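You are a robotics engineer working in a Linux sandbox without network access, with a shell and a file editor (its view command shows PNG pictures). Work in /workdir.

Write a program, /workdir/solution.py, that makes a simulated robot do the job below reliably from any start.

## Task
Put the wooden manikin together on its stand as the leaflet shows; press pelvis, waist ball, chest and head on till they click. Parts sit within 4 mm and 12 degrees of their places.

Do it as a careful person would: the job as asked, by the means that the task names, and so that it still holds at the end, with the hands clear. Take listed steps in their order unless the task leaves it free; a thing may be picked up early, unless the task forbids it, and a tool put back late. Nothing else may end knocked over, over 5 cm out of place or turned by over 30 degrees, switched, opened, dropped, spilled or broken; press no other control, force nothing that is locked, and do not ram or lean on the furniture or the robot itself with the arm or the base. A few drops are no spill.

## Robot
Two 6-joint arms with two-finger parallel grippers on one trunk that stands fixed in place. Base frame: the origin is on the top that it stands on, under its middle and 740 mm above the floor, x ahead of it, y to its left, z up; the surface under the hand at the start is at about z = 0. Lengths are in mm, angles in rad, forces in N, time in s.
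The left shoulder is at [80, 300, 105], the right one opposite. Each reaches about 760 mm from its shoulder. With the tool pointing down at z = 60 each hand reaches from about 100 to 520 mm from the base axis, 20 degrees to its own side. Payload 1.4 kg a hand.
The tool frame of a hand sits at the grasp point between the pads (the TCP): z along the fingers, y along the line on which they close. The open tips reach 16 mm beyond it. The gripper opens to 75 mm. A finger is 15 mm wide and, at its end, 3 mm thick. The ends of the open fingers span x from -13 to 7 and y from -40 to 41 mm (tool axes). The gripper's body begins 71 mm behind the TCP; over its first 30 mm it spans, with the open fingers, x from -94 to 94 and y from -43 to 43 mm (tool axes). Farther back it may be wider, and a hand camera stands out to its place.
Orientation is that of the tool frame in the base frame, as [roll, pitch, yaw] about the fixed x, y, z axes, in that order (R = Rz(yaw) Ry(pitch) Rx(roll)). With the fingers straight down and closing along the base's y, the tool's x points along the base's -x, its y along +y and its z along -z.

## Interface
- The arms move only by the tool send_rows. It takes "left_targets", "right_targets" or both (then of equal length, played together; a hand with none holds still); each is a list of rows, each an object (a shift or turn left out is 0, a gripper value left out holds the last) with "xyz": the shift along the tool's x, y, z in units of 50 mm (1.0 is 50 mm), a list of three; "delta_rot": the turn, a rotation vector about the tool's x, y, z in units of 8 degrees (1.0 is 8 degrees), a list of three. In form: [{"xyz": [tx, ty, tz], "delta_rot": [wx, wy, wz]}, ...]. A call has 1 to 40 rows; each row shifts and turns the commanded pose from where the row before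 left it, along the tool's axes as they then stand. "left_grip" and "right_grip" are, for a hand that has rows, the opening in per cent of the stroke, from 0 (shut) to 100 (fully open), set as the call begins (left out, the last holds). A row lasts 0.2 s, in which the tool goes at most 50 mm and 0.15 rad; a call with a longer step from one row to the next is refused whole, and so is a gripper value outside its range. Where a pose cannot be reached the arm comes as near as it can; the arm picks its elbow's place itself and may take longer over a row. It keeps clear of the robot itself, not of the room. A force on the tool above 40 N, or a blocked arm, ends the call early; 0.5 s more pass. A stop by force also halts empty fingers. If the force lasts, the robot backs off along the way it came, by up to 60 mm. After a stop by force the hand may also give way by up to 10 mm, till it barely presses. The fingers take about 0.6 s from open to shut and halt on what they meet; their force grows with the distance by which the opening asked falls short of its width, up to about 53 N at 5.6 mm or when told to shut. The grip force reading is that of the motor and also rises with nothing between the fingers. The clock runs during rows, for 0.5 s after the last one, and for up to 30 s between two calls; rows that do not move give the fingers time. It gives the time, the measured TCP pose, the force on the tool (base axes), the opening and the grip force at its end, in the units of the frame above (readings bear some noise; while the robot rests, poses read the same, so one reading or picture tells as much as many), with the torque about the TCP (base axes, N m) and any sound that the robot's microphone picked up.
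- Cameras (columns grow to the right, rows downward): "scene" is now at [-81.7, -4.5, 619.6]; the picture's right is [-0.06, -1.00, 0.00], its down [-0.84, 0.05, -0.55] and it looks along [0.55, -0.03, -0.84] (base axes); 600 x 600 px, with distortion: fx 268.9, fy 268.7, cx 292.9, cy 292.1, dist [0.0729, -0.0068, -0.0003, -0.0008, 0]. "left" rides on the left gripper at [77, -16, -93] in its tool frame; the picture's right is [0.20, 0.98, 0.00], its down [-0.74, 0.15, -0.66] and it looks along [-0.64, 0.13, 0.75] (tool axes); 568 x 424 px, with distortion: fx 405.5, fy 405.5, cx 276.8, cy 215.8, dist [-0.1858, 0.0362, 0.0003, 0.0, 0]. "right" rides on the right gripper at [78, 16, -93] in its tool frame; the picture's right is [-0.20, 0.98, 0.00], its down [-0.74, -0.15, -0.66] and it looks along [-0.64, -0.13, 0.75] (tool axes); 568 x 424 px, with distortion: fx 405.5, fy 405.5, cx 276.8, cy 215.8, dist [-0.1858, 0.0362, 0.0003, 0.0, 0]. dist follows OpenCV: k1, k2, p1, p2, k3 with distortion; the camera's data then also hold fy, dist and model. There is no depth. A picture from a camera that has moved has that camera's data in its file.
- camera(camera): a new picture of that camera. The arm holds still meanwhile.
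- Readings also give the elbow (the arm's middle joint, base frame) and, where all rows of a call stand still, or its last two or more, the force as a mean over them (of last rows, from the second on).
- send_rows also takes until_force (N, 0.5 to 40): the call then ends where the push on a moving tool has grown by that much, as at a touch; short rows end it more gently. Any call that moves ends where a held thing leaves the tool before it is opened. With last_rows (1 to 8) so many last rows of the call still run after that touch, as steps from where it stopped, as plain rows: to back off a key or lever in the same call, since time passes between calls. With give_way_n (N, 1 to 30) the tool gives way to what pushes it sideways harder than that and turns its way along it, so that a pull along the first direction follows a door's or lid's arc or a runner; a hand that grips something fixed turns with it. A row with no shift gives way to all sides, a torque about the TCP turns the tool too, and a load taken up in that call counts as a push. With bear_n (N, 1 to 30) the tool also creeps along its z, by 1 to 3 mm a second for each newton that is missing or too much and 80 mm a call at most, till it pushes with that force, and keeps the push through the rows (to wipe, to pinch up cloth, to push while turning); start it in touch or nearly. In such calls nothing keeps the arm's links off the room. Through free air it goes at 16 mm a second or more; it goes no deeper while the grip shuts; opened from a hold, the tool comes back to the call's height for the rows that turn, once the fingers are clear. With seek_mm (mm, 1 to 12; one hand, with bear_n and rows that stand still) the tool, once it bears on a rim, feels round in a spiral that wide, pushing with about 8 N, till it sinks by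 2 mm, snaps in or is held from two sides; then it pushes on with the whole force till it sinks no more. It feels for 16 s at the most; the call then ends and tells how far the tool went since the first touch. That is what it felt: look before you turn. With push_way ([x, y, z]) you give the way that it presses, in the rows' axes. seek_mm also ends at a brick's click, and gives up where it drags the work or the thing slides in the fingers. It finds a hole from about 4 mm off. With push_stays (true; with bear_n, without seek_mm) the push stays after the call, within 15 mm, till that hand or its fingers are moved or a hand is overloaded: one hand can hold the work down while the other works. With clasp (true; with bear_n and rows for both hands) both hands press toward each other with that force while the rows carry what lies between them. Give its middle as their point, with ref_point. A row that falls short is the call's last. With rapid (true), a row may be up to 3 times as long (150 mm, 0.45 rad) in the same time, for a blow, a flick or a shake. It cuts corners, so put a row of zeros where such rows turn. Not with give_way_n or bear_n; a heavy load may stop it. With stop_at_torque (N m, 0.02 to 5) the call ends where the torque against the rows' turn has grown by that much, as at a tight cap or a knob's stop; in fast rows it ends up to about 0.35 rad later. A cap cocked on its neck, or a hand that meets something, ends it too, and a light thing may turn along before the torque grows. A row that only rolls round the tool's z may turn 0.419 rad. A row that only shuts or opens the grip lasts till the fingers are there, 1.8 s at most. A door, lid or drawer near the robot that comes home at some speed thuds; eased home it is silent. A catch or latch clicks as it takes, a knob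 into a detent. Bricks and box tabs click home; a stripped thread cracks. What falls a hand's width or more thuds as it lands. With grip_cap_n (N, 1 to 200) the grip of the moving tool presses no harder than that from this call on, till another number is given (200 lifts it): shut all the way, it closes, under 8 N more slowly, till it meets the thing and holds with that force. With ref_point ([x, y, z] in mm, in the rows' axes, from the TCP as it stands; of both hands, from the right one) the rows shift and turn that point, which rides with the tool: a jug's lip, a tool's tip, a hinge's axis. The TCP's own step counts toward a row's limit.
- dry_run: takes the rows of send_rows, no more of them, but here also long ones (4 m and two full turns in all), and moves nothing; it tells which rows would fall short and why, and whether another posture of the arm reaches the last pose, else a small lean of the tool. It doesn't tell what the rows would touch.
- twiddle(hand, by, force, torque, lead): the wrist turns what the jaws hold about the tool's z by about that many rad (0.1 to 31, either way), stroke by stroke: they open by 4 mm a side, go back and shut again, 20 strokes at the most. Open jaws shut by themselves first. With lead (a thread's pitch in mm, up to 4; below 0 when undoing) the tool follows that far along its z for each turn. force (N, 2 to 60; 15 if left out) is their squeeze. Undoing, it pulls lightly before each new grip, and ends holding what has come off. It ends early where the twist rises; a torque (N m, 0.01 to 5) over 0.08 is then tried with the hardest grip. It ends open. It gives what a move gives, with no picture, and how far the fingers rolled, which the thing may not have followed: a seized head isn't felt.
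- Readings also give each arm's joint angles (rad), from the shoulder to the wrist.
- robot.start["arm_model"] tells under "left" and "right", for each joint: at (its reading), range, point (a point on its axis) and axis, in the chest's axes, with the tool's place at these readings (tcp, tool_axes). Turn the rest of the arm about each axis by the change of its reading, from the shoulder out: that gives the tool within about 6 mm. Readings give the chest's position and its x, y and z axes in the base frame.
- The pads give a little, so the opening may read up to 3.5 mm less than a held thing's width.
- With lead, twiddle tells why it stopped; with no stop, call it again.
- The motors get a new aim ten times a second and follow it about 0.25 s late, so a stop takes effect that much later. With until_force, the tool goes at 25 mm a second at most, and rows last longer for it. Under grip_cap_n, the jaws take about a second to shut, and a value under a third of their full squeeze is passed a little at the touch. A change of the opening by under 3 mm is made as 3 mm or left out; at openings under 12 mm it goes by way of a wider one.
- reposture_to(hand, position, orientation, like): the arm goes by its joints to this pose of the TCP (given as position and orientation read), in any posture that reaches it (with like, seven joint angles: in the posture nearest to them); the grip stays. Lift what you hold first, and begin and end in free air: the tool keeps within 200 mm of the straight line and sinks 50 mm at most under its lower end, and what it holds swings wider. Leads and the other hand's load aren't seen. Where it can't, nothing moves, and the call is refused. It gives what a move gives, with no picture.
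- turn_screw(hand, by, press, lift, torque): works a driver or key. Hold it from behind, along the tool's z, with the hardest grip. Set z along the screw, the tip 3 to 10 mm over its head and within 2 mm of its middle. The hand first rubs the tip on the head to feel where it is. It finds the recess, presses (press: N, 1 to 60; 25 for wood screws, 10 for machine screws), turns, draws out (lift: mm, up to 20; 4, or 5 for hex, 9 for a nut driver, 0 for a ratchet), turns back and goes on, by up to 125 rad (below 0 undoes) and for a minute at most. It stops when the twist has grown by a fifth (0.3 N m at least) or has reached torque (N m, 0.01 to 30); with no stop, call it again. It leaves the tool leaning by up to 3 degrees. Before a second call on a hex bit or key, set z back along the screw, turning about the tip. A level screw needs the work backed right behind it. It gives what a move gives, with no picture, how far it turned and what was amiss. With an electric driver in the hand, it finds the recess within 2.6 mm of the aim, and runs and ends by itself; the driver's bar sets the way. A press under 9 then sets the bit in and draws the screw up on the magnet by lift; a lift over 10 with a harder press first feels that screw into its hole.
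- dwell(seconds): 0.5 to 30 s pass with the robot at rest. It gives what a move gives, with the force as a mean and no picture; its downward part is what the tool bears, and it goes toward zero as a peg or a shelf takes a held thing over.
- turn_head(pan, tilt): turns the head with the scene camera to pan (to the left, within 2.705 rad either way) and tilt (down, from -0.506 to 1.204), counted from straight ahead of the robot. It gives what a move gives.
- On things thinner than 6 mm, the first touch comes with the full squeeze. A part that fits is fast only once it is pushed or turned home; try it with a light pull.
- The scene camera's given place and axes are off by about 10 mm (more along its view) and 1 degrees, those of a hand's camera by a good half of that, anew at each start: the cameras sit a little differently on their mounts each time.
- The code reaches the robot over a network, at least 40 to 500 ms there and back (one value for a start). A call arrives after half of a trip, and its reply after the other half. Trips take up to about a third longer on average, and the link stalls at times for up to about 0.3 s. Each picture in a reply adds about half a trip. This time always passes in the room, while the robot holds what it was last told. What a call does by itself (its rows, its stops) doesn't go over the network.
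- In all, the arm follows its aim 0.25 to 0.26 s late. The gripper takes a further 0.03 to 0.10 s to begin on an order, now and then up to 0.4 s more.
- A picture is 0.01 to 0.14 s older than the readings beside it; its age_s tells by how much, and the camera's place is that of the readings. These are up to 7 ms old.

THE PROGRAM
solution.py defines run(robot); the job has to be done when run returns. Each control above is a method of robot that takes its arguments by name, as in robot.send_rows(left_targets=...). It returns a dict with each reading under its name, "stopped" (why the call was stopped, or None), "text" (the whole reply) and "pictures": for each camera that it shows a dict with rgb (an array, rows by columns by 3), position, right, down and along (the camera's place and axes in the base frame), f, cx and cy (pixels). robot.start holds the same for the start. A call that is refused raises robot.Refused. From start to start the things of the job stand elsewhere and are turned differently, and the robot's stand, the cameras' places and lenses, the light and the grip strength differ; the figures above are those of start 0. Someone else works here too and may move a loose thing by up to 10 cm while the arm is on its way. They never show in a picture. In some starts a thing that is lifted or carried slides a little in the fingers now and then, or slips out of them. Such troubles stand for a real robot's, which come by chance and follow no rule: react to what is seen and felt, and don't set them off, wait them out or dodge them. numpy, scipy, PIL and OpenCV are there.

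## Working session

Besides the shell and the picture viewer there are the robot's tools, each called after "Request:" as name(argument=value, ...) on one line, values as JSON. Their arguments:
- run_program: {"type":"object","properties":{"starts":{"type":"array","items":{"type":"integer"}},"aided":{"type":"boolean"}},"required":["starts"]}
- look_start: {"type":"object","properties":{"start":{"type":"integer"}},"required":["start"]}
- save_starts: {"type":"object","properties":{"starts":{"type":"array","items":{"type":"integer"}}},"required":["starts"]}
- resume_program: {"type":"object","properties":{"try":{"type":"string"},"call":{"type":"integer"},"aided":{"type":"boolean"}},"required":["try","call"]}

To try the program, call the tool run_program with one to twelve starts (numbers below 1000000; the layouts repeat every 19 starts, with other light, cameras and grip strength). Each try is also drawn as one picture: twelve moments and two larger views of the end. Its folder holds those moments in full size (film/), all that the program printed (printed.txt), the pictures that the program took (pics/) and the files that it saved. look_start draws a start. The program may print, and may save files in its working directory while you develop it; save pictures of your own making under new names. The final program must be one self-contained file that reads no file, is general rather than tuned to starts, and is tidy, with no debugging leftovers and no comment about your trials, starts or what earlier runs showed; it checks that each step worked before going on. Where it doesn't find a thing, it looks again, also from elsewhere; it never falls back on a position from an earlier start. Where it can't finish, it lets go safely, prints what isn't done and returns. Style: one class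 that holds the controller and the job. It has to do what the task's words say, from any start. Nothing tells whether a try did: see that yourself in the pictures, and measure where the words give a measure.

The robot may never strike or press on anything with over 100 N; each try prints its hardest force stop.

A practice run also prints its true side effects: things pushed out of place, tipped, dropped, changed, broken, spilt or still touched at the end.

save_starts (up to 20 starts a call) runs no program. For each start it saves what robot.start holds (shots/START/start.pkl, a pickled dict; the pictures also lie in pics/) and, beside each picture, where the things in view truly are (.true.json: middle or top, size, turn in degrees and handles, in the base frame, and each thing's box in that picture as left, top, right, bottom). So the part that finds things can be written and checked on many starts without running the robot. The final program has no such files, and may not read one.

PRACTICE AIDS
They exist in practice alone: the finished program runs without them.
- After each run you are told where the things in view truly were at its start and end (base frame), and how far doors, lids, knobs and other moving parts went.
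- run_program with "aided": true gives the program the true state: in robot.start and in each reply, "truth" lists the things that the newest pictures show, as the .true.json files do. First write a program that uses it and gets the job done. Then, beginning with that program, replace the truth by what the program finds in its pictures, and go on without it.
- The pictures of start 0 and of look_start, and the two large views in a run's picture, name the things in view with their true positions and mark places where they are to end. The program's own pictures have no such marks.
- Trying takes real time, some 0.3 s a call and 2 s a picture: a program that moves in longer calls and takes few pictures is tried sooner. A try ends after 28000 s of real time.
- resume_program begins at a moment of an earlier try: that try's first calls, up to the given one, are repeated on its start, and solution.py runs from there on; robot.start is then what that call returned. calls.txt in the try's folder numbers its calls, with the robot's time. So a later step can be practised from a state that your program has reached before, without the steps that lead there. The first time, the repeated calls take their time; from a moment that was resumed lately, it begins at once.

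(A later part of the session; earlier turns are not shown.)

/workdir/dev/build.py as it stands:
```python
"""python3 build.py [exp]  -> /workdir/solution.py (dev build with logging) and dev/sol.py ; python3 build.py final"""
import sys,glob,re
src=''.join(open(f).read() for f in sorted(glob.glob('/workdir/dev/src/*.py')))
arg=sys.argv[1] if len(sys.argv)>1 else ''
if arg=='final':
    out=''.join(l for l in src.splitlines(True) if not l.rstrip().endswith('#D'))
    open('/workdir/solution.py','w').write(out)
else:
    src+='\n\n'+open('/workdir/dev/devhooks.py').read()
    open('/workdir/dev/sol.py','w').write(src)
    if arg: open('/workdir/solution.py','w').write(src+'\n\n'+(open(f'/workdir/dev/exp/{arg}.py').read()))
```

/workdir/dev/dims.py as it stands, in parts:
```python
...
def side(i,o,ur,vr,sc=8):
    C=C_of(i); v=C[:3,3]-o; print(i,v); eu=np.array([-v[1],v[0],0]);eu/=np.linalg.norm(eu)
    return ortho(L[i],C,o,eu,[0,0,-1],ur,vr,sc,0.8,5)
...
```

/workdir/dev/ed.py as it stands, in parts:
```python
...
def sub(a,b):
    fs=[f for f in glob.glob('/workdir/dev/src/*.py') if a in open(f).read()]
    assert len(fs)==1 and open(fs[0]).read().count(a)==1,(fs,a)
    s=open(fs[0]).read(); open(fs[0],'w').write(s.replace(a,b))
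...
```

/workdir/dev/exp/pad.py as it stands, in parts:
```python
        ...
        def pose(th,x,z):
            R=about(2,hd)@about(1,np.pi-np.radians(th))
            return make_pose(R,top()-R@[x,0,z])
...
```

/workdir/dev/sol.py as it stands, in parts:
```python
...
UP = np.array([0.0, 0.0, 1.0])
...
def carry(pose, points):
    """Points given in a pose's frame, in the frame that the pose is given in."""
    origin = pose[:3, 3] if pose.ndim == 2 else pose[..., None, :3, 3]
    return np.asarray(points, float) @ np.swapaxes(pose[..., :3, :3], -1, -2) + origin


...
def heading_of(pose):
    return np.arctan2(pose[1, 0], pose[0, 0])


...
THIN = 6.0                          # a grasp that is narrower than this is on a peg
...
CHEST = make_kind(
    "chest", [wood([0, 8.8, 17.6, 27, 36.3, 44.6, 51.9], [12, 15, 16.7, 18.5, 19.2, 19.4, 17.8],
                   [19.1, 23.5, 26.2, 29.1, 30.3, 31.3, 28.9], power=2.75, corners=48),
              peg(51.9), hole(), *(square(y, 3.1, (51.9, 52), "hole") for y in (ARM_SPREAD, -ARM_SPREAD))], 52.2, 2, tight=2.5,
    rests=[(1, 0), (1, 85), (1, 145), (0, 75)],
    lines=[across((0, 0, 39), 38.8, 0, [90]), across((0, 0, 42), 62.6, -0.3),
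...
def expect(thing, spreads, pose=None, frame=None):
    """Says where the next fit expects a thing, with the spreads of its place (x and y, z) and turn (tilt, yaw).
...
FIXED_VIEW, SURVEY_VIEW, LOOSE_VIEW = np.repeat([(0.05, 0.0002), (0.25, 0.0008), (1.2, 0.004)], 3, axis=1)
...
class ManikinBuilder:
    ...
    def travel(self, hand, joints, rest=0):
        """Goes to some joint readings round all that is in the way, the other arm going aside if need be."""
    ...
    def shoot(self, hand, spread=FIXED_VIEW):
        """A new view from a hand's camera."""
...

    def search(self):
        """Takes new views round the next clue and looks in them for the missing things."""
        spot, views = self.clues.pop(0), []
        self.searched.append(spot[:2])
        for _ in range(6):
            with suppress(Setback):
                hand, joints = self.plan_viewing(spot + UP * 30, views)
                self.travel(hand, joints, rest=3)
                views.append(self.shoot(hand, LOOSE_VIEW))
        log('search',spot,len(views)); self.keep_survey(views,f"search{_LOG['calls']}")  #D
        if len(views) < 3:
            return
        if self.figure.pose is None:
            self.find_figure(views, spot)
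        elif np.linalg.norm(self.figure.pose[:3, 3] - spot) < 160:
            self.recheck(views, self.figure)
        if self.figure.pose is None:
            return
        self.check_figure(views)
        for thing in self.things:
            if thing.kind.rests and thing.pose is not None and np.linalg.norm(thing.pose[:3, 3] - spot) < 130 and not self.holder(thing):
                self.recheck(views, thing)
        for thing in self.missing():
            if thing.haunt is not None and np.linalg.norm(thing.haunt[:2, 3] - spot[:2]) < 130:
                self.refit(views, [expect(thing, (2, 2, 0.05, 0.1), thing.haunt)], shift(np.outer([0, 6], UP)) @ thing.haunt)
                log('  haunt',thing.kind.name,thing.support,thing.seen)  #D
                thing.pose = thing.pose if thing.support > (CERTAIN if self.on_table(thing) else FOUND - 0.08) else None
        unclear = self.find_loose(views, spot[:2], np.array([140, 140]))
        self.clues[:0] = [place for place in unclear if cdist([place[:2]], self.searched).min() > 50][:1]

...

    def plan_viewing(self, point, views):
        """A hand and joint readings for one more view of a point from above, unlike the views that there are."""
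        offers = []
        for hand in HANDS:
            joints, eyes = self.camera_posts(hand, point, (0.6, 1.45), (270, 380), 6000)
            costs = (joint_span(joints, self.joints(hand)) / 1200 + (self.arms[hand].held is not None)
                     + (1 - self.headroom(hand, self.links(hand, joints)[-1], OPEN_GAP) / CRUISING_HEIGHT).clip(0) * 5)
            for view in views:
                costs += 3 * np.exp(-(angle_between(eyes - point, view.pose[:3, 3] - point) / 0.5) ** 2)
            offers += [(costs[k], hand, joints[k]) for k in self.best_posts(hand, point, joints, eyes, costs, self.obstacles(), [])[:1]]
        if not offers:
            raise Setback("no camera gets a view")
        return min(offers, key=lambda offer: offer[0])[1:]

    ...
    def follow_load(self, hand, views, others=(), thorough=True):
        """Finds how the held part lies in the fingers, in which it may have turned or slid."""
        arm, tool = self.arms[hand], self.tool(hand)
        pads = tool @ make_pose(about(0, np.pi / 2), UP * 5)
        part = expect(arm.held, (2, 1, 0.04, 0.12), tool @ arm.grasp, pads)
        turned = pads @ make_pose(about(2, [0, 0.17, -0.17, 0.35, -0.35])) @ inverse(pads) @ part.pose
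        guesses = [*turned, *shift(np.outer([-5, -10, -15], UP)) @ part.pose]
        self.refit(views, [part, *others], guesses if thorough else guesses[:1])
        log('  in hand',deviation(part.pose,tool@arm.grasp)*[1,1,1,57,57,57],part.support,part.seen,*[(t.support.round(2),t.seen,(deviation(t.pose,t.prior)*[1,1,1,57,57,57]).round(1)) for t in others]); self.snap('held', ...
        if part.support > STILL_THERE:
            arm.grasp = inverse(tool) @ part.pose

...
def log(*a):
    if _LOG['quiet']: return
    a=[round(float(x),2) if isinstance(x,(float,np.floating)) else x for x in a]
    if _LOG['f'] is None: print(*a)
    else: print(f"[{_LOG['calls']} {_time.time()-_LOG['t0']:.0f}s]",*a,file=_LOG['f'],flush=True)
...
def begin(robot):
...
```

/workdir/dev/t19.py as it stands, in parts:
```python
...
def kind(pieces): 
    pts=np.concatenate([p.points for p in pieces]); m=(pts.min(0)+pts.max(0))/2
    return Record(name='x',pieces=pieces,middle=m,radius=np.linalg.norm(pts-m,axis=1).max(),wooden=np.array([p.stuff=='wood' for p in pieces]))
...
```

```bash
cd /workdir/dev && cat src/50_core.py; cat off.py; cat devhooks.py
```

```text
# ---------------------------------------------------------------- the controller and the job

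ROW_SHIFT, ROW_TURN, MOST_ROWS = 50.0, np.radians(8), 40
PARK = np.radians([-25, -35, 115, 45, 90, 0])
SURVEY = {"left": np.radians([[13, -34, 106, 80, 106, -76], [52, 18, 74, 75, 131, -106], [64, 21, 63, 80, 120, -55],
                              [42, 33, 40, 70, 108, 10], [45, 6, 77, 68, 49, 56], [38, 4, 87, 78, 36, 65],
                              [36, -6, 88, 63, 48, 86], [51, 7, 86, 46, 31, 75], [25, -30, 109, 80, 76, 103],
                              [11, -9, 85, 80, 31, 80], [-12, -4, 88, 78, 34, 89], [23, -1, 123, -29, 41, 82]]),
          "right": np.radians([[4, -22, 116, 77, 32, 63], [-3, -31, 107, 65, 30, 92], [-4, -31, 107, 75, 62, 75],
                               [43, -18, 91, 78, 88, 104], [44, 5, 89, 62, 50, 87], [19, 16, 77, 61, 39, 101],
                               [37, -7, 124, -19, 115, 82], [53, 5, 77, 80, 110, -58], [34, 23, 52, 76, 95, -46],
                               [-4, -18, 105, 65, 102, -105], [11, -27, 107, 80, 103, -106],
                               [5, -40, 119, 80, 117, -100], [42, -2, 118, -6, 142, -78]])}
UNSEEN_HEIGHT = 190.0
MAST = np.array([(0, 0, z, 45) for z in range(0, 640, 40)], float)
TRAVEL_MARGIN, CRUISING_HEIGHT = 8.0, 110.0
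GONE, DOUBTFUL, STILL_THERE, FOUND, CERTAIN = 0.15, 0.25, 0.33, 0.48, 0.62        # shares of a thing's outline
# How far a view may be from where the joint readings put it.
FIXED_VIEW, SURVEY_VIEW, LOOSE_VIEW = np.repeat([(0.05, 0.0002), (0.25, 0.0008), (1.2, 0.004)], 3, axis=1)
GRIP_FORCE, PRESS_FORCES = 30.0, (4, 7, 10, 13, 16, 20, 24, 28, 32)
LIFT, HOVER = 30.0, 3.5
# Ways to go about a grasp: how much wider than the part the fingers open, how much of the room round the hand is
# given up, from how far the hand comes straight on, and how far it rises and draws back with the part.
PICKING = Record(spare=15, slack=0, standoff=40, rise=LIFT, back=0)
SQUEEZING = Record(spare=8, slack=4.5, standoff=40, rise=9, back=40)
UNHOOKING = Record(spare=9, slack=0, standoff=40, rise=20, back=0)
PRISING = Record(spare=8, slack=4.5, standoff=40, rise=20, back=0)
MEETING = Record(spare=11, slack=0, standoff=60, rise=0, back=0)
LEAVING = Record(spare=10, slack=0, standoff=40, rise=LIFT, back=0)
FITTING = Record(spare=7, slack=0, standoff=40, rise=22, back=0)
MEETING_LOW, MEETING_HIGH = (170, -170, 150), (330, 130, 300)
STOPOVER_COST, HANDOVER_COST, UNKNOWN_COST = 1.5, 3.0, 9.0
MOST_MOVES, MOST_SETBACKS = 150, 12

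Setback = RuntimeError


class ManikinBuilder:
    def __init__(self, robot):
        self.robot = robot
        self.reading = robot.start
        self.chance = np.random.default_rng(0)
        self.arms = {hand: Record(errors=np.zeros(ERROR_COUNT), play=np.zeros(6), trim=np.zeros(3), aim=self.read_pose(hand),
                                  mount=None, held=None, grasp=None, width=0.0, purpose=None, barred=[], tried=[])
                     for hand in HANDS}
        self.things, self.seats, self.furniture = [], make_seats(), MAST
        self.figure = None                  # the stand with the parts that are on it
        self.clues, self.searched = [], []  # places at which to look for missing things, and those looked at
        self.clicked = False

    # ------------------------------------------------------------ readings

    def read_pose(self, hand):
        rotation = Rotation.from_euler("xyz", self.reading[hand + "_orientation"]).as_matrix()
        return make_pose(rotation, self.reading[hand + "_position"])

    def joints(self, hand):
        return solve_joints(hand, self.read_pose(hand))

    def gap(self, hand):
        return float(self.reading[hand + "_finger_gap"])

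    def has_lost_hold(self, hand):
        arm = self.arms[hand]
        return arm.held is not None and self.gap(hand) < max(arm.width - 5, EMPTY_GAP)

    def links(self, hand, joints, play=0.0):
        return true_links(hand, joints, play, self.arms[hand].errors)

    def tool(self, hand):
        """Where the tool truly is."""
        return self.links(hand, self.joints(hand), self.arms[hand].play)[-1]

    def joints_for(self, hand, pose):
        """The joint readings at which the tool truly has a pose, or each of several."""
        errors = self.arms[hand].errors
        angles = solve_joints(hand, inverse(foot_error(hand, errors)) @ pose)
        return angles - errors[6:12] - sag(hand, angles)

    # ------------------------------------------------------------ moving

    def send(self, hand, aims, rest=0, **options):
        """Takes the commanded pose through some poses. A move that is cut short is a setback."""
        arm = self.arms[hand]
        aims = list(aims)
        aims += [aims[-1] if aims else arm.aim] * rest
        for first in range(0, len(aims), MOST_ROWS):
            batch = aims[first:first + MOST_ROWS]
            steps = [inverse(a) @ b for a, b in zip([arm.aim] + batch, batch)]
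            rows = [{"xyz": (step[:3, 3] / ROW_SHIFT).tolist(),
                     "delta_rot": (turn_vector(step[:3, :3]) / ROW_TURN).tolist()} for step in steps]
            before = self.joints(hand)
            self.reading = self.robot.send_rows(**{hand + "_targets": rows}, **options)
            arm.play = np.clip(arm.play + np.nan_to_num(self.joints(hand) - before) / 0.003, -1, 1)
            arm.aim = batch[-1]
            self.clicked |= any(sound in str(self.reading.get("heard")) for sound in ("snap", "click"))
            self.log_move(hand, len(rows), options)  #D
            if self.reading["stopped"] or "out of reach" in self.reading["text"]:
                reason = self.reading["stopped"] or "out of reach"
                self.reset_aim(hand)
                raise Setback(f"the {hand} arm stopped: {reason}")
            if self.has_lost_hold(hand):
                raise Setback(f"the {arm.held.kind.name} has left the tool")

    def reset_aim(self, hand):
        """Makes the pose at which a stopped arm has come to rest its commanded one."""
        arm, reading = self.arms[hand], self.robot.dwell(seconds=1.5)
        self.reading = reading
        arm.aim, arm.trim = self.read_pose(hand), np.zeros(3)
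        with suppress(self.robot.Refused):
            self.reading = self.robot.reposture_to(hand=hand, position=reading[hand + "_position"],
                                                   orientation=reading[hand + "_orientation"],
                                                   like=reading[hand + "_joint angles"])

    def grip(self, hand, gap, **options):
        """Opens the fingers to a gap, or shuts them."""
        gap = min(gap, OPEN_GAP)
        if not gap or abs(gap - self.gap(hand)) > 2.5:
            self.send(hand, [], 1, **{hand + "_grip": float(100 * gap / OPEN_GAP)}, **options)
            if gap and abs(gap - self.gap(hand)) > 2.5:
                self.send(hand, [], 2)

    def glide(self, hand, pose, step=10.0, rest=0):
        """Takes the tool straight to a pose."""
        arm = self.arms[hand]
        joints = self.joints_for(hand, pose)
        if joint_room(joints) < 0:
            raise Setback(f"the {hand} arm does not reach")
        way = deviation(shift(arm.trim) @ link_poses(hand, joints)[-1], arm.aim)
        count = int(max(np.linalg.norm(way[:3]), 170 * np.linalg.norm(way[3:])) / step) + 1
        self.send(hand, [nudge(arm.aim, way * share) for share in np.arange(1, count + 1) / count], rest)

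    def settle(self, hand, pose, within, step=10.0):
        """Glides to a pose and trims the command till the soft joints have truly got there."""
        for _ in range(3):
            self.glide(hand, pose, step, rest=1)
            miss = deviation(pose, self.tool(hand))[:3]
            if np.linalg.norm(miss * (1, 1, 0.45)) < within:
                break
            self.arms[hand].trim = self.arms[hand].trim + np.clip(0.7 * miss, -3, 3)

    def ease(self, hand, way, stir=0.0):
        """Shifts the command slowly. With a radius to stir by it circles on the way, so that what touches slides."""
        count = max(int(np.linalg.norm(way) / 1.2) + 1, int(4 * stir))
        shares = np.arange(1, count + 1) / count
        circles = about(2, np.arange(count) * 1.3 + self.chance.uniform(0, 7))[..., 0]
        ways = np.outer(shares, way) + circles * stir * np.sqrt(np.sin(np.pi * shares).clip(0))[:, None]
        self.send(hand, shift(ways) @ self.arms[hand].aim, 1)

    def follow(self, hand, path, step=28.0, rest=0):
        """Goes along straight lines between joint readings."""
        arm = self.arms[hand]
        arm.trim = np.zeros(3)
        last, aims = solve_joints(hand, arm.aim), []
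        for joints in path:
            fine = link_poses(hand, np.linspace(last, joints, 21))[-1]
            rates = [(np.linalg.norm(way[:3]) / step, np.linalg.norm(way[3:]) / (step * 0.0045))
                     for way in map(deviation, fine[1:], fine[:-1])]
            aims += list(link_poses(hand, np.linspace(last, joints, int(20 * np.max(rates)) + 2)[1:])[-1])
            last = joints
        try:
            self.send(hand, aims, rest)
        except Setback as setback:
            onward = solve_joints(hand, np.array(aims))
            nearest = joint_span(onward, self.joints(hand)).argmin()
            if "left the tool" not in str(setback):
                arm.barred.append(onward[min(nearest + 2, len(aims) - 1)])
            raise
        if len(aims) > 3:
            lately = self.joints(hand) - solve_joints(hand, aims[-3])
            arm.play = np.where(np.abs(lately) > 0.012, np.sign(lately), arm.play)

    def standing_off(self, hand, tool, manner):
        """The pose from which the tool comes straight on to another: as far back as is wanted and within reach."""
        poses = tool @ shift(np.outer(np.linspace(0.3, 1, 8) * -manner.standoff, UP))
        return poses[np.nonzero(joint_room(self.joints_for(hand, poses)) > 0.02)[0].max(initial=0)]

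    def travel(self, hand, joints, rest=0):
        """Goes to some joint readings round all that is in the way, the other arm going aside if need be."""
        path = self.find_path(hand, self.joints(hand), joints)
        aside = None if path else self.find_path(OTHER[hand], self.joints(OTHER[hand]), PARK)
        if aside:
            self.follow(OTHER[hand], aside)
            path = self.find_path(hand, self.joints(hand), joints)
        if not path:
            raise Setback(f"the {hand} arm finds no clear way")
        self.follow(hand, path, rest=rest)

    # ------------------------------------------------------------ keeping clear

    def obstacles(self, *without):
        """The furniture and the things that no hand holds, as rows of (x, y, z, radius). Missing ones count where they were."""
        placed = [(thing.kind, thing.haunt if thing.pose is None else thing.pose) for thing in self.things
                  if thing not in without and not self.holder(thing)]
        return np.concatenate([self.furniture] + [as_balls(carry(pose, kind.skin), 0.5) for kind, pose in placed if pose is not None])

    def link_cover(self, hand, joints):
        """An arm without its hand, as rows of (x, y, z, radius)."""
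        middles, radii = arm_balls(self.links(hand, joints))
        return np.r_[np.c_[middles, radii + 24], [np.r_[arm_foot(hand) - UP * 30, 90]]]

    def arm_cover(self, hand, joints=None, margin=12.0):
        """An arm with its hand and load, as rows of (x, y, z, radius)."""
        joints = self.joints(hand) if joints is None else joints
        tool = self.links(hand, joints)[-1]
        return np.r_[self.link_cover(hand, joints), as_balls(carry(tool, hand_skin(hand, self.gap(hand))), margin),
                     as_balls(carry(tool, self.load(hand)), margin - 9)]

    def holder(self, thing):
        return next((hand for hand, arm in self.arms.items() if arm.held is thing), None)

    def load(self, hand):
        """Points on what a hand holds, in the tool's frame."""
        arm = self.arms[hand]
        return np.zeros((0, 3)) if arm.held is None else carry(arm.grasp, arm.held.kind.rough_skin)

    def floor(self, points, grow=4.0):
        """The height of what things rest on under each point, with the board taken as somewhat larger."""
        if self.figure is None:
            return np.full(points.shape[:-1], UNSEEN_HEIGHT)
        off_board = np.abs((points[..., :2] - self.board[:2, 3]) @ self.board[:2, :2]) - BOARD_HALF
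        return np.where(np.maximum(off_board[..., 0], off_board[..., 1]) < grow, BOARD_TOP, 0.0)

    def on_table(self, thing):
        return middle_of(thing)[2] < 60 and carry(thing.pose, thing.kind.points)[:, 2].min() < BOARD_TOP + 10

    def headroom(self, hand, tools, gaps, load=np.zeros((0, 3))):
        """For each tool pose, how high hand and load are over the table."""
        fingers, palm = hand_corners(hand, tools, gaps)
        points = np.concatenate([fingers, palm - UP * 7, carry(tools, load)], -2)
        return (points[..., 2] - self.floor(points)).min(-1)

    def clearance(self, hand, joints, gaps, balls, load=np.zeros((0, 3))):
        """For each row of joint readings, how far arm, hand and load are from some balls.

        A load may slide, so its distance counts for less.
        """
        links = self.links(hand, joints)
        room = np.array([hand_room(hand, tool, gap, balls) for tool, gap in zip(links[-1], np.broadcast_to(gaps, len(joints)))])
        middles, radii = arm_balls(links)
        room = np.min([room, own_room(hand, links), (middles[..., 2] - radii).min(1) - 2], 0)
        for barred in self.arms[hand].barred:
            room = np.minimum(room, joint_span(joints, barred) / 4 - 10)
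        coarse = balls[np.unique(np.round(balls[:, :3] / 16) @ (1, 1e3, 1e6), return_index=True)[1]]
        for middle, radius in zip(middles.transpose(1, 0, 2), radii):
            room = np.minimum(room, (cdist(middle, coarse[:, :3]) - coarse[:, 3]).min(1) - radius - 8)
        if len(load):
            distance, nearest = cKDTree(balls[:, :3]).query(carry(links[-1], load))
            room = np.minimum(room, (distance - balls[nearest, 3]).min(1) / 2.5)
        return room

    def find_path(self, hand, start, goal):
        """A list of joint readings that rises, crosses over the loose things and sinks to the goal, or None."""
        balls = np.r_[self.obstacles(), self.arm_cover(OTHER[hand])]
        gap, load = self.gap(hand), self.load(hand)

        def room(joints):
            return np.minimum(self.clearance(hand, joints, gap, balls, load),
                              self.headroom(hand, self.links(hand, joints)[-1], gap, load) - level)

        def is_free(a, b):
            line = np.linspace(a, b, int(joint_span(a, b) / 9) + 2)
            needed = np.minimum(TRAVEL_MARGIN, (margins + 0.1 * joint_span(line[:, None], ends)).min(1))
            return all((room(line[k::4]) >= needed[k::4]).all() for k in range(min(4, len(line))))

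        level, ends = 0.0, np.array([start, goal])
        margins, raised, heights = room(ends) - 1, [], []
        if margins[1] < -1:
            return None
        for end in ends:
            tool = self.links(hand, end)[-1]
            height = self.headroom(hand, tool, gap, load)
            for rise in np.linspace(max(CRUISING_HEIGHT - height, 0) if self.figure else 0, 0, 4):
                joints = self.joints_for(hand, shift(UP * rise) @ tool) if rise else end
                if not rise or joint_room(joints) > 0.05 and is_free(end, joints):
                    break
            raised.append(joints)
            heights.append(height + rise)
        level, ends = max(min(*heights, CRUISING_HEIGHT) - 30, 0), np.array(raised)
        margins = np.minimum(room(ends) - 1, TRAVEL_MARGIN)
        between = connect(*ends, is_free, self.chance)
        return between and [joints for joints, last in zip([*between, goal], [start, *between])
                            if joints is goal or joint_span(joints, last) > 1]
"""offline helpers"""
import sys,pickle,json,glob,time
sys.path.insert(0,'/workdir/dev')
import sol
from sol import *
class Still:
    def __init__(s,n): s.start=pickle.load(open(f'/workdir/shots/{n%19}/start.pkl','rb'))
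def raw_survey(n):
    return pickle.load(open(glob.glob(f'/workdir/runs/*_start{n}/survey.pkl')[0],'rb'))['views']
def truth(n):
    out={}
    for f in sorted(glob.glob(f'/workdir/shots/{n%19}/pics/*.true.json')):
        for t in json.load(open(f))['things']:
            if 'manikin' in t['name']: out[(t['name'],tuple(t['centre']))]=t
    return list(out.values())
def sheet(ims,cols,name='a',sc=1):
    ims=[cv2.resize(i,None,fx=sc,fy=sc,interpolation=cv2.INTER_AREA if sc<1 else cv2.INTER_CUBIC) if sc!=1 else i for i in ims]
    H=max(i.shape[0] for i in ims);W=max(i.shape[1] for i in ims)
    M=np.zeros(((len(ims)+cols-1)//cols*H,cols*W,3),np.uint8)
    for k,i in enumerate(ims): M[k//cols*H:k//cols*H+i.shape[0],k%cols*W:k%cols*W+i.shape[1]]=i if i.ndim==3 else i[...,None]
    cv2.imwrite(f'/workdir/tmp/{name}.png',M[...,::-1])
def load_views(n):
    b=ManikinBuilder(Still(n)); V=[]
    for r in raw_survey(n):
        p=dict(rgb=r.rgb,f=r.focal[0],fy=r.focal[1],cx=r.centre[0],cy=r.centre[1],dist=r.dist,position=r.given[:3,3],right=r.given[:3,0],down=r.given[:3,1],along=r.given[:3,2])
        b.reading=dict(b.reading); b.reading[r.hand+'_position']=r.read_tool[:3,3]; b.reading[r.hand+'_orientation']=Rotation.from_matrix(r.read_tool[:3,:3]).as_euler('xyz'); b.arms[r.hand].play=r.play
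        b.reading[r.hand+'_finger_gap']=r.gap
        V.append(b.make_view(r.hand,p)); V[-1].other_hand=[]
    return b,V
def old_views(run):
    """the 90 picture runs"""
    L=[p for p in pickle.load(open(f'/workdir/runs/{run}/log.pkl','rb')) if p['cam']!='scene']
    b=ManikinBuilder(Still(int(run.split('start')[1]))); V=[]
    for i,p in enumerate(L):
        h=p['cam']; b.reading=p['r']
        k=[0,1,3,4,5,6]
        b.arms[h].play=p['dirn'][h] if 'dirn' in p else np.tanh((np.array(p['r'][h+'_joint angles'])-L[i-1]['r'][h+'_joint angles'])[k]/0.01)
        V.append(b.make_view(h,p)); V[-1].tag=p['tag']; V[-1].other_hand=[]
    return b,V
def save_state(b,V,name,**k):
    W=[Record(**{a:x for a,x in vars(v).items() if a not in('tones','usable','open')}) for v in V]
    T=[(t.kind.name,t.pose) for t in b.things]
    pickle.dump(dict(arms=b.arms,V=W,T=T,board=getattr(b,'board',None),**k),open(f'/workdir/tmp/{name}.pkl','wb'))
def load_state(name,n=0):
    d=pickle.load(open(f'/workdir/tmp/{name}.pkl','rb')); b=ManikinBuilder(Still(n)); b.arms=d['arms']; b.board=d['board']
    b.things=[make_thing(KIND[k],p) for k,p in d['T']]
    if b.things: b.stand=b.things[0]
    for v in d['V']: b.develop(v)
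    return b,d['V'],d
def show_fit(b,V,T,size=200,cols=8,pick=slice(0,2)):
    ims=[]
    for t in T:
        c=middle_of(t); ims+=[overlay(b,v,b.things,c,t.kind.radius*1.1,size) for v in nearest_views(V,c,9)[pick]]
    sheet(ims,cols)
def compare(b,n):
    T=truth(n); A=[t['centre'] for t in T if t['name']=='manikin arm']; sx,sy=np.mean(A,0)[:2]-[90,5]
    T=[t for t in T if t['name'][8:] in KIND and t['name'][8:] not in('arm','stand')]
    F=[t for t in b.things if t.kind.name not in('arm','stand','post')]
    G=make_pose(position=np.r_[b.things[0].pose[:2,3]-[sx,sy],0]); pairs=[]
    for t in T:
        c=[f for f in F if f.kind.name==t['name'][8:] and np.linalg.norm(middle_of(f)-carry(G,t['centre']))<20]
        if c: pairs.append((t,c[0]))
        else: print('   MISSED',t['name'],t['centre'],t['tilt'])
    for f in F:
        if not any(f is p[1] for p in pairs): print('   EXTRA',f.kind.name,middle_of(f),f.support)
    S=np.array([t['centre'] for t,_ in pairs]);D=np.array([middle_of(f) for _,f in pairs]); a=S[:,:2]-S[:,:2].mean(0);d=D[:,:2]-D[:,:2].mean(0)
    yaw=np.arctan2((a[:,0]*d[:,1]-a[:,1]*d[:,0]).sum(),(a*d).sum()); E=np.c_[d-a@about(2,yaw)[:2,:2].T,D[:,2]-S[:,2]]
    tilt=np.array([np.degrees(np.arccos(f.pose[2,2]))-t['tilt'] for t,f in pairs])
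    print(n,len(pairs),'of',len(T),'max err',np.abs(E).max(0),'tilt',tilt.round(0),'support',np.array([f.support for _,f in pairs]))

def plot(series,size=(260,300),title=''):
    """series: list of (x,y,colour)"""
    im=np.full(size+(3,),255,np.uint8); X=np.concatenate([np.ravel(s[0]) for s in series]); Y=np.concatenate([np.ravel(s[1]) for s in series])
    lo=np.array([X.min(),Y.min()]); hi=np.array([X.max(),Y.max()]); sp=hi-lo+1e-9
    f=lambda x,y:(int(15+(x-lo[0])/sp[0]*(size[1]-30)),int(size[0]-20-(y-lo[1])/sp[1]*(size[0]-40)))
    cv2.line(im,f(lo[0],0),f(hi[0],0),(190,)*3); cv2.line(im,f(0,lo[1]),f(0,hi[1]),(190,)*3)
    for x,y,c in series:
        for a,b in zip(np.ravel(x),np.ravel(y)): cv2.circle(im,f(a,b),2,{'r':(255,0,0),'g':(0,160,0),'b':(0,0,255),'k':(0,0,0)}[c],-1)
    cv2.putText(im,f'{title} y {lo[1]:.1f}..{hi[1]:.1f}',(2,12),0,.42,(0,0,0)); cv2.putText(im,f'x {lo[0]:.1f}..{hi[0]:.1f}',(2,size[0]-4),0,.42,(0,0,0)); im[:,-1]=0; im[-1]=0
    return im
SURVEYS={0:'021_start0',**{n:f'027_start{n}' for n in (1,2,4,5,9,13,14,17)},**{n%19:f'028_start{n}' for n in (22,25,26,27,29,30,31,34,35,37)}}
def dump(b,V,path):
    with open(path,'wb') as f: sol._P(f).dump((sol._state(b),[sol._bare(v) for v in V],[]))
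def load(path):
    b,V,T=load_snap(path); upgrade(b,ManikinBuilder(Still(0)).arms)
    for k,v in vars(ManikinBuilder(Still(0))).items(): b.__dict__.setdefault(k,v)
    return b,V
def quiet(q=True): sol._LOG['quiet']=q
import pickle as _pk, time as _time, os as _os, sys as _sys, glob as _glob, traceback as _tb
np.set_printoptions(precision=2,suppress=True,linewidth=220)
_LOG={'f':None,'t0':_time.time(),'calls':0,'quiet':False,'n':0,'live':False}
KIND={k.name:k for k in (FOOT,SHIN,THIGH,PELVIS,WAIST,CHEST,HEAD,ARM,STAND,POST)}
def log(*a):
    if _LOG['quiet']: return
    a=[round(float(x),2) if isinstance(x,(float,np.floating)) else x for x in a]
    if _LOG['f'] is None: print(*a)
    else: print(f"[{_LOG['calls']} {_time.time()-_LOG['t0']:.0f}s]",*a,file=_LOG['f'],flush=True)
def _log_move(self,hand,n,options):
    r=self.reading; d=deviation(self.read_pose(hand),self.arms[hand].aim)
    extra=[l for l in r['text'].split('\n') if l.strip() and not l.startswith(('left_','right_','t:','chest','head pan','left joints','right joints','truth'))]
    log('  mv',hand[0],n,{k:round(v,1) if isinstance(v,float) else v for k,v in options.items()} or '','at',self.tool(hand)[:3,3].round(1),'lag',d[:3].round(1),'F',r[hand+'_force'],'gap',r[hand+'_finger_gap'],r[hand+'_grip_force'],r['stopped'] or '',extra or '')
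ManikinBuilder.log_move=_log_move
def crop(view,point,half,size=240,up=None,im=None):
    uv,z=project(view.pose,np.array([point,np.array(point)+UP*10],float))
    s=half*FOCAL/z[0]/(size/2); d=unit(uv[0]-uv[1])
    A=np.array([[d[1],d[0]],[-d[0],d[1]]])*s
    M=np.c_[A,uv[0]-A@[size/2,size/2]]
    return cv2.warpAffine(view.rgb if im is None else im,M,(size,size),flags=cv2.INTER_CUBIC|cv2.WARP_INVERSE_MAP),M
def overlay(b,view,things,point,half,size=240,match=True):
    im,M=crop(view,point,half,size); Mi=cv2.invertAffineTransform(M); sc=b.screens(view)
    for t in things:
        if t.pose is None: continue
        e=visible_edges(view,t,sc,4)
        if not len(e.points): continue
        uv=project(view.pose,carry(t.pose,e.points))[0]
        for p in uv@Mi[:,:2].T+Mi[:,2]:
            x,y=np.round(p).astype(int)
            if 0<=x<size-1 and 0<=y<size-1: im[y:y+1+(size>300),x:x+1+(size>300)]=(0,255,255)
    return im
class _P(_pk.Pickler):
    def persistent_id(s,o): return o.name if isinstance(o,Record) and hasattr(o,'grasps') and hasattr(o,'spins') and KIND.get(o.name) is o else None
class _U(_pk.Unpickler):
    def persistent_load(s,n): return KIND[n]
def _bare(v):
    d={a:x for a,x in vars(v).items() if a not in('tones','usable','open','rgb','filled','other_hand')}
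    d['png']=cv2.imencode('.png',v.rgb)[1]; d['filled']=np.packbits(v.filled); d['other_hand']=[(None,p,m,o) for _,p,m,o in v.other_hand]; return Record(**d)
def _dress(b,v):
    v.rgb=cv2.imdecode(v.png,1); v.filled=np.unpackbits(v.filled).reshape(HEIGHT,WIDTH)>0
    v.other_hand=[(a[0],)+r[1:] for a,r in zip(hand_screens('left',np.eye(4),0,PALM),v.other_hand)]
    if b.arms[v.hand].mount is not None: b.develop(v)
    return v
def _state(b): return {k:v for k,v in vars(b).items() if k not in('robot','last_edges','reading')}|{'reading':{k:v for k,v in b.reading.items() if k not in('pictures','truth')}}
def _snap(self,tag,views,things,point=None,half=None):
    if not _LOG['live']: return
    point=middle_of(things[0]) if point is None else point
    ims=[overlay(self,v,things,point,half or max(45,things[0].kind.radius*1.2),400) for v in views]
    cv2.imwrite(f"s_{_LOG['calls']:04d}_{tag}.jpg",np.hstack(ims)[...,::-1],[cv2.IMWRITE_JPEG_QUALITY,90])
    with open(f"v_{_LOG['calls']:04d}_{tag}.pkl",'wb') as f: _P(f).dump((_state(self),[_bare(v) for v in views],things))
ManikinBuilder.snap=_snap
ManikinBuilder.log_view=lambda s,v:None
def _keep_survey(self,views,tag='survey'):
    if _LOG['live']:
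        with open(f'v_{tag}.pkl','wb') as f: _P(f).dump((_state(self),[_bare(v) for v in views],[]))
ManikinBuilder.keep_survey=_keep_survey
def _checkpoint(self):
    if _LOG['live']:
        log('CHECKPOINT',_LOG['calls'],self.reading['t'])
        with open(f"ck_{_LOG['calls']:04d}.pkl",'wb') as f: _P(f).dump((_state(self),[],[]))
ManikinBuilder.checkpoint=_checkpoint
def load_snap(path):
    st,V,T=_U(open(path,'rb')).load(); b=ManikinBuilder.__new__(ManikinBuilder); b.__dict__.update(st)
    return b,[_dress(b,v) for v in V],T
class Counting:
    def __init__(s,robot): s._r=robot; s.start=robot.start; s.Refused=robot.Refused; s.truth=robot.start.get('truth')
    def __getattr__(s,n):
        f=getattr(s._r,n)
        def g(*a,**k):
            r=f(*a,**k); _LOG['calls']+=1
            if 'truth' in r and r.get('pictures'): s.truth=r['truth']
            return r
        return g
def begin(robot):
    _LOG['f']=open('log.txt','w'); _LOG['t0']=_time.time(); _LOG['live']=True; cv2.setNumThreads(1)
    b=ManikinBuilder(Counting(robot))
    if robot.start['t']>1:
        path=open('/workdir/dev/resume.txt').read().strip(); c=load_snap(path)[0]
        _LOG['calls']=int(_os.path.basename(path).split('_')[1][:4])
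        log('resumed',path,c.reading['t'],robot.start['t'],[(c.reading[h+'_position'],robot.start[h+'_position']) for h in HANDS])
        del c.reading; fresh=b.arms; b.__dict__.update(c.__dict__); upgrade(b,fresh)
    return b
def upgrade(b,fresh):
    for h in HANDS: b.arms[h].__dict__.update(vars(fresh[h])|vars(b.arms[h]))
    for t in b.things: t.__dict__.update(vars(make_thing(t.kind))|vars(t))
    old=b.seats; b.seats=make_seats()
    for s,o in zip(b.seats,old): s.pose=o.pose; s.fast=o.pose is not None
    if b.figure: b.figure.kind=figure_kind(b.seats)
def _count(self):
    _LOG['n']+=1
    if _LOG['n']>_LOG.get('most',6): raise Exception('too many setbacks')
ManikinBuilder.count_setback=_count
```

```bash
cd /workdir/dev && cp -r src /workdir/tmp/src_bak8 && cat exp/main.py; cat exp/d1.py | head -40; cat ed.py; cat src/10_arm.py | sed -n 1,140p
```

```text
def run(robot):
    b=begin(robot)
    try: b.build()
    except Exception: log(_tb.format_exc()); print(_tb.format_exc()[-400:])
def run(robot):
    b=begin(robot); ch=np.random.default_rng(3); out=[]
    for hand in HANDS:
        b.follow(hand,[b.joints(hand)-(0,0.35,0,0,0,0)]); b.travel(hand,PARK,rest=3)
    for hand in ('right','left'):
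        N=200000; R=Rotation.random(N,random_state=1).as_matrix(); P=ch.uniform((60,-480,10),(330,100,220),(N,3))*(1,-SIDE[hand],1)
        T=make_pose(R,P); q=solve_joints(hand,T); k=np.nonzero((joint_room(q)>0.05)&(R[:,2,2]<0.3))[0]
        k=k[b.__class__.headroom(Record(floor=lambda p:0*p[...,0]),hand,T[k],60.)>2]
        L=link_poses(hand,q[k]); c=np.concatenate(hand_corners(hand,T[k],60.),1)
        dbase=np.linalg.norm(c[...,:2]-arm_foot(hand)[:2],axis=-1).min(1); dmast=np.minimum(np.linalg.norm(c[...,:2],axis=-1).min(1),np.linalg.norm(arm_balls(L)[0][...,:2],axis=-1).min(1)-45)
        n=260 if hand=='right' else 60
        pickd=np.r_[k[dbase<85][:n],k[(dmast<110)&(dbase>85)][:n//3],k[(dmast>110)&(dbase>85)][:n//4]]
        for i in pickd:
            line=np.linspace(b.joints(hand),q[i],31)[1:]; mid=q[i]*0.5+b.joints(hand)*0.5
            line=np.r_[np.linspace(b.joints(hand),mid,9)[1:],np.linspace(mid,q[i],33)[1:]]
            aims=list(link_poses(hand,line)[-1]); steps=[inverse(a)@c for a,c in zip([b.arms[hand].aim]+aims,aims)]
            rows=[{"xyz":(s[:3,3]/ROW_SHIFT).tolist(),"delta_rot":(turn_vector(s[:3,:3])/ROW_TURN).tolist()} for s in steps]
            try: r=b.robot.dry_run(**{hand+'_targets':rows})
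            except robot.Refused as e: log('refused',e); continue
            out.append((hand,line,r['text'],{k:v for k,v in r.items() if k not in('pictures','text')}))
            if len(out)<6: log(r['text'],list(r))
            if len(out)%20==0: _pk.dump(out,open('dry.pkl','wb')); log(len(out))
    _pk.dump(out,open('dry.pkl','wb'))
import glob
def sub(a,b):
    fs=[f for f in glob.glob('/workdir/dev/src/*.py') if a in open(f).read()]
    assert len(fs)==1 and open(fs[0]).read().count(a)==1,(fs,a)
    s=open(fs[0]).read(); open(fs[0],'w').write(s.replace(a,b))
def func(name,new,indent='    '):
    """replace a whole def"""
    import re
    pat=re.compile(r'^'+indent+'def '+name+r'\(.*?(?=^(?:'+indent+r'def |'+indent+r'# -----|\S)|\Z)',re.S|re.M)
    fs=[f for f in glob.glob('/workdir/dev/src/*.py') if pat.search(open(f).read())]
    assert len(fs)==1,(fs,name)
    s=open(fs[0]).read(); m=pat.search(s); old=m.group(0); tail=old[len(old.rstrip('\n')):]
    open(fs[0],'w').write(s[:m.start()]+(new.strip('\n')+tail if new else '')+s[m.end():])
# ---------------------------------------------------------------- the arm

SHOULDER, UPPER_ARM, FOREARM, FOREARM_BEND, WRIST = 20.0, 264.0, 252.25, 0.2401, 74.0
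TCP_OFFSET = np.array([44.0, 0.0, 166.2])
JOINT_LOW = np.array([-2.583, -1.536, 0.45, -1.536, 0.035, -2.059])
JOINT_HIGH = np.array([3.019, 2.059, 3.054, 1.536, 3.107, 2.059])
JOINT_LEVERS = np.array([450.0, 450.0, 400.0, 270.0, 220.0, 140.0])
JOINT_SAG = np.radians([0, 0.04, 0.08, 0.24, 0.7, 0])             # per N m of load
JOINT_STIFFNESS = np.array([80, 80, 80, 10, 10, 10]) * 1e3       # N mm per rad
JOINT_PLAY = np.radians([0.115, 0.01, 0, 0, 0.055, 0.02])
LINK_MASSES = ((1, 1.47, (0, 0, 132)), (2, 0.98, (-30, 0, 122)), (3, 0.47, (0, 0, 37)),
               (4, 0.4, (0, 0, 10)), (5, 0.7, (-34, 0, -96)))

# An arm's errors: its camera's shift and turn on the mount, the joints' zeros, its foot's shift and lean.
ERROR_SPREAD = np.r_[4, 4, 8, [0.012] * 3, [0.03] * 6, [7] * 3, 0.005, 0.015]
ERROR_COUNT = len(ERROR_SPREAD)


def arm_foot(hand):
    return np.array([60.0, 300.0 * SIDE[hand], 105.0])


def link_poses(hand, joints):
    """The poses of the six links; the last is the tool's."""
    q, side = np.moveaxis(np.asarray(joints, float), -1, 0), SIDE[hand]
    steps = ((about(2, -side * q[0]), arm_foot(hand)),
             (about(1, q[1]), (SHOULDER, 0, 0)),
             (about(1, q[2]), (0, 0, UPPER_ARM)),
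             (about(1, q[3]), (-FOREARM * np.sin(FOREARM_BEND), 0, FOREARM * np.cos(FOREARM_BEND))),
             (about(0, -side * (q[4] - np.pi / 2)), (0, 0, WRIST)),
             (about(2, -side * q[5]), (0, 0, 0)))
    poses = [np.eye(4)]
    for rotation, position in steps:
        poses.append(poses[-1] @ make_pose(rotation, position))
    return poses[1:-1] + [poses[-1] @ shift(TCP_OFFSET)]


def joint_axes(hand, links):
    """Each joint's direction and a point on it."""
    side = SIDE[hand]
    ways = [links[i][..., :3, axis] * sign
            for i, (axis, sign) in enumerate(((2, -side), (1, 1), (1, 1), (1, 1), (0, -side), (2, -side)))]
    return np.stack(ways, -2), np.stack([links[i][..., :3, 3] for i in (0, 1, 2, 3, 4, 4)], -2)


def solve_joints(hand, pose):
    """The joint angles that give a tool pose; nan where it is too far."""
    rotation, side = pose[..., :3, :3], SIDE[hand]
    wrist = pose[..., :3, 3] - rotation @ TCP_OFFSET - arm_foot(hand)
    heading = np.arctan2(wrist[..., 1], wrist[..., 0])
    local = about(2, -heading) @ rotation
    pitch = (np.arctan2(local[..., 0, 2], local[..., 2, 2]) + 0.8) % (2 * np.pi) - 0.8
    swing = np.arcsin(np.clip(-local[..., 1, 2], -1, 1))
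    out = np.hypot(wrist[..., 0], wrist[..., 1]) - SHOULDER - WRIST * np.sin(pitch)
    up = wrist[..., 2] - WRIST * np.cos(pitch)
    cosine = (out ** 2 + up ** 2 - UPPER_ARM ** 2 - FOREARM ** 2) / (2 * UPPER_ARM * FOREARM)
    bend = np.arccos(np.where(np.abs(cosine) <= 1, cosine, np.nan))
    lean = np.arctan2(out, up) - np.arctan2(FOREARM * np.sin(bend), UPPER_ARM + FOREARM * np.cos(bend))
    rest = about(0, -swing) @ about(1, -pitch) @ local
    roll = np.arctan2(rest[..., 1, 0], rest[..., 0, 0])
    elbow = bend + FOREARM_BEND
    return np.stack([-side * heading, lean, elbow, pitch - lean - elbow, np.pi / 2 - side * swing, -side * roll], -1)


def joint_room(joints):
    """How far the joint nearest to its end is from it; negative where the pose is out of reach."""
    return np.nan_to_num(np.minimum(joints - JOINT_LOW, JOINT_HIGH - joints).min(-1), nan=-1.0)


def sag(hand, joints):
    """How far the joints give under the arm's own weight."""
    links = link_poses(hand, joints)
    ways, points = joint_axes(hand, links)
    torque = 0.0
    for link, mass, middle in LINK_MASSES:
        lever = (links[link] @ np.r_[middle, 1])[..., None, :3] - points
        torque = torque + (np.cross(lever, UP * -9.81e-3 * mass) * ways).sum(-1) * (np.arange(6) <= link)
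    return JOINT_SAG * torque


def foot_error(hand, errors):
    return make_pose(turn(np.r_[errors[15:], 0]), arm_foot(hand) + errors[12:15]) @ shift(-arm_foot(hand))


def true_links(hand, joints, play, errors):
    """Where the links truly are at these joint readings."""
    angles = joints + errors[6:12] + sag(hand, joints) - JOINT_PLAY * play
    foot = foot_error(hand, errors)
    return [foot @ link for link in link_poses(hand, angles)]


def true_camera(hand, joints, play, errors, mount):
    """Where the hand's camera truly is, and how that changes with each of the arm's errors."""
    links = true_links(hand, joints, play, errors)
    pose = links[-1] @ mount @ make_pose(turn(errors[3:6]), errors[:3])
    ways, points = joint_axes(hand, links)
    change = np.zeros((6, ERROR_COUNT))
    change[:3, :3] = change[3:, 3:6] = pose[:3, :3]
    change[:, 6:12] = np.r_[np.cross(ways, pose[:3, 3] - points).T, ways.T]
    change[:3, 12:15] = np.eye(3)
    change[:, 15:] = np.r_[-cross_matrix(pose[:3, 3] - arm_foot(hand)), np.eye(3)][:, :2]
    return pose, change


def joint_span(a, b):
    """About how far the hand goes between two sets of joint angles."""
    return np.linalg.norm((a - b) * JOINT_LEVERS, axis=-1)


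def connect(start, goal, is_free, chance):
    """Joint angles from start to goal with free straight lines between them, by a random tree from each; or None."""
    if is_free(start, goal):
        return [start, goal]
    trees = [[[start]], [[goal]]]
    for attempt in range(300):
        mine, theirs = trees[attempt % 2], trees[1 - attempt % 2]
        sample = mine[0][0] + (goal - start) * chance.uniform(-0.3, 0.3) * (attempt > 5)
        sample[1] -= chance.uniform(0.1, 0.6)
        sample = np.clip(sample + chance.normal(0, min(0.01 * attempt, 0.5), 6), JOINT_LOW + 0.12, JOINT_HIGH - 0.12)
        branch = min(mine, key=lambda way: joint_span(way[-1], sample))
        if is_free(branch[-1], sample):
            mine.append(branch + [sample])
            for other in sorted(theirs, key=lambda way: joint_span(way[-1], sample))[:2]:
                if is_free(sample, other[-1]):
                    return tighten((mine[-1] + other[::-1])[::-1 if attempt % 2 else 1], is_free, chance)
    return None


def tighten(path, is_free, chance):
    """The path with its corners drawn in as far as it stays free."""
    for _ in range(30):
        if len(path) > 2:
            k = chance.integers(1, len(path) - 1)
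            before, corner, after = path[k - 1:k + 2]
            drawn = corner + ((before + after) / 2 - corner) * chance.uniform(0, 1) * (chance.random(6) < 0.6)
            if len(path) > 3 and is_free(before, after):
                del path[k]
            elif is_free(before, drawn) and is_free(drawn, after):
                path[k] = drawn
    return path
```

```bash
cd /workdir/dev && cat > e1.py <<'EOF'
from ed import *
sub('''        part = expect(arm.held, (2, 1, 0.04, 0.12), tool @ arm.grasp, pads)
''','''        flat_sided = arm.held.kind.symmetry == 2 and arm.width > THIN
        part = expect(arm.held, (2, 1, 0.01 if flat_sided else 0.04, 0.12), tool @ arm.grasp, pads)
''')
sub('''    def plan_viewing(self, point, views):''','''    def plan_viewing(self, point, distances, views):''')
sub('''(0.6, 1.45), (270, 380), 6000)''','''(0.6, 1.45), distances, 6000)''')
sub('''    def search(self):
        """Takes new views round the next clue and looks in them for the missing things."""
        spot, views = self.clues.pop(0), []
        self.searched.append(spot[:2])
        for _ in range(6):
            with suppress(Setback):
                hand, joints = self.plan_viewing(spot + UP * 30, views)
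                self.travel(hand, joints, rest=3)
                views.append(self.shoot(hand, LOOSE_VIEW))
''','''    def look_down_on(self, point, distances, count):
        """Up to so many views of a point from above, each from another side."""
        views = []
        for _ in range(count):
            with suppress(Setback):
                hand, joints = self.plan_viewing(point, distances, views)
                self.travel(hand, joints, rest=3)
                views.append(self.shoot(hand, LOOSE_VIEW))
        return views

    def search(self):
        """Takes new views round the next clue and looks in them for the missing things."""
        spot = self.clues.pop(0)
        self.searched.append(spot[:2])
        views = self.look_down_on(spot + UP * 30, (270, 380), 6)
''')
EOF
python3 e1.py && cat > exp/c1.py <<'EOF'
def run(robot):
    b=begin(robot)
    try:
        seat=b.seats[8]; top=carry(b.figure.pose@seat.pose,UP*CHEST.height)
        V=b.look_down_on(top,(180,260),4); b.keep_survey(V,'top'); log(len(V),b.figure.pose,heading_of(b.figure.pose)*57.3, heading_of(b.board)*57.3)
    except Exception: log(_tb.format_exc()); print(_tb.format_exc()[-400:])
EOF
python3 build.py c1 && echo /workdir/runs/039_start54/ck_0492.pkl > resume.txt; ls /workdir/runs/039_start54/ck_049*
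```

```text
/workdir/runs/039_start54/ck_0492.pkl
```

Request:
resume_program(try="039_start54", call=492)

```text
start 54: the program ran to its end; ended at 1121 s after 9 calls; force stops 0; side effects: none; picture: runs/040_start54/film.png
truly, at the start (base frame, mm): manikin foot middle [465.0, 101.0, 25.0], turned -19.0 degrees; manikin shin middle [165.0, 87.0, 35.0], turned 11.0 degrees; manikin thigh middle [325.0, 77.0, 46.0], turned 144.0 degrees; manikin foot middle [230.0, 254.0, 10.0], turned -65.0 degrees; manikin shin middle [217.0, -48.0, 44.0], turned -102.0 degrees; manikin thigh middle [238.0, 42.0, 46.0], turned -117.0 degrees; manikin arm middle [425.0, 161.0, 88.0], turned 90.0 degrees; manikin arm middle [425.0, -331.0, 88.0], turned -90.0 degrees; manikin pelvis middle [192.0, -233.0, 26.0], turned -157.0 degrees; manikin waist ball middle [229.0, -167.0, 26.0], turned 112.0 degrees; manikin chest middle [465.0, -128.0, 27.0], turned -126.0 degrees; manikin head middle [234.0, -352.0, 22.0], turned 138.0 degrees; folded orange t-shirt middle [335.0, 382.0, 31.0], turned -89.0 degrees; folded orange t-shirt middle [343.0, 387.0, 10.0], turned -91.0 degrees; manikin stand middle [335.0, -90.0, 94.0], turned -90.0 degrees; manikin kit board middle [460.0, -90.0, 72.0], turned -90.0 degrees
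truly, at the end (base frame, mm): manikin foot middle [325.0, -71.0, 43.0], turned -90.0 degrees; manikin shin middle [336.0, -71.0, 82.0], turned -37.0 degrees; manikin thigh middle [336.0, -109.0, 142.0], turned -133.0 degrees; manikin foot middle [325.0, -109.0, 43.0], turned -91.0 degrees; manikin shin middle [336.0, -109.0, 82.0], turned -45.0 degrees; manikin thigh middle [336.0, -71.0, 142.0], turned -160.0 degrees; manikin arm middle [426.0, 161.0, 88.0], turned 90.0 degrees; manikin arm middle [425.0, -331.0, 88.0], turned -90.0 degrees; manikin pelvis middle [336.0, -90.0, 188.0], turned 88.0 degrees; manikin waist ball middle [336.0, -90.0, 214.0], turned 78.0 degrees; manikin chest middle [336.0, -90.0, 251.0], turned 87.0 degrees; manikin head middle [234.0, -352.0, 22.0], turned 138.0 degrees; manikin stand middle [336.0, -90.0, 94.0], turned -90.0 degrees; manikin kit board middle [461.0, -90.0, 72.0], turned -90.0 degrees; manikin leaflet middle [607.0, -90.0, 142.0], turned -90.0 degrees
```

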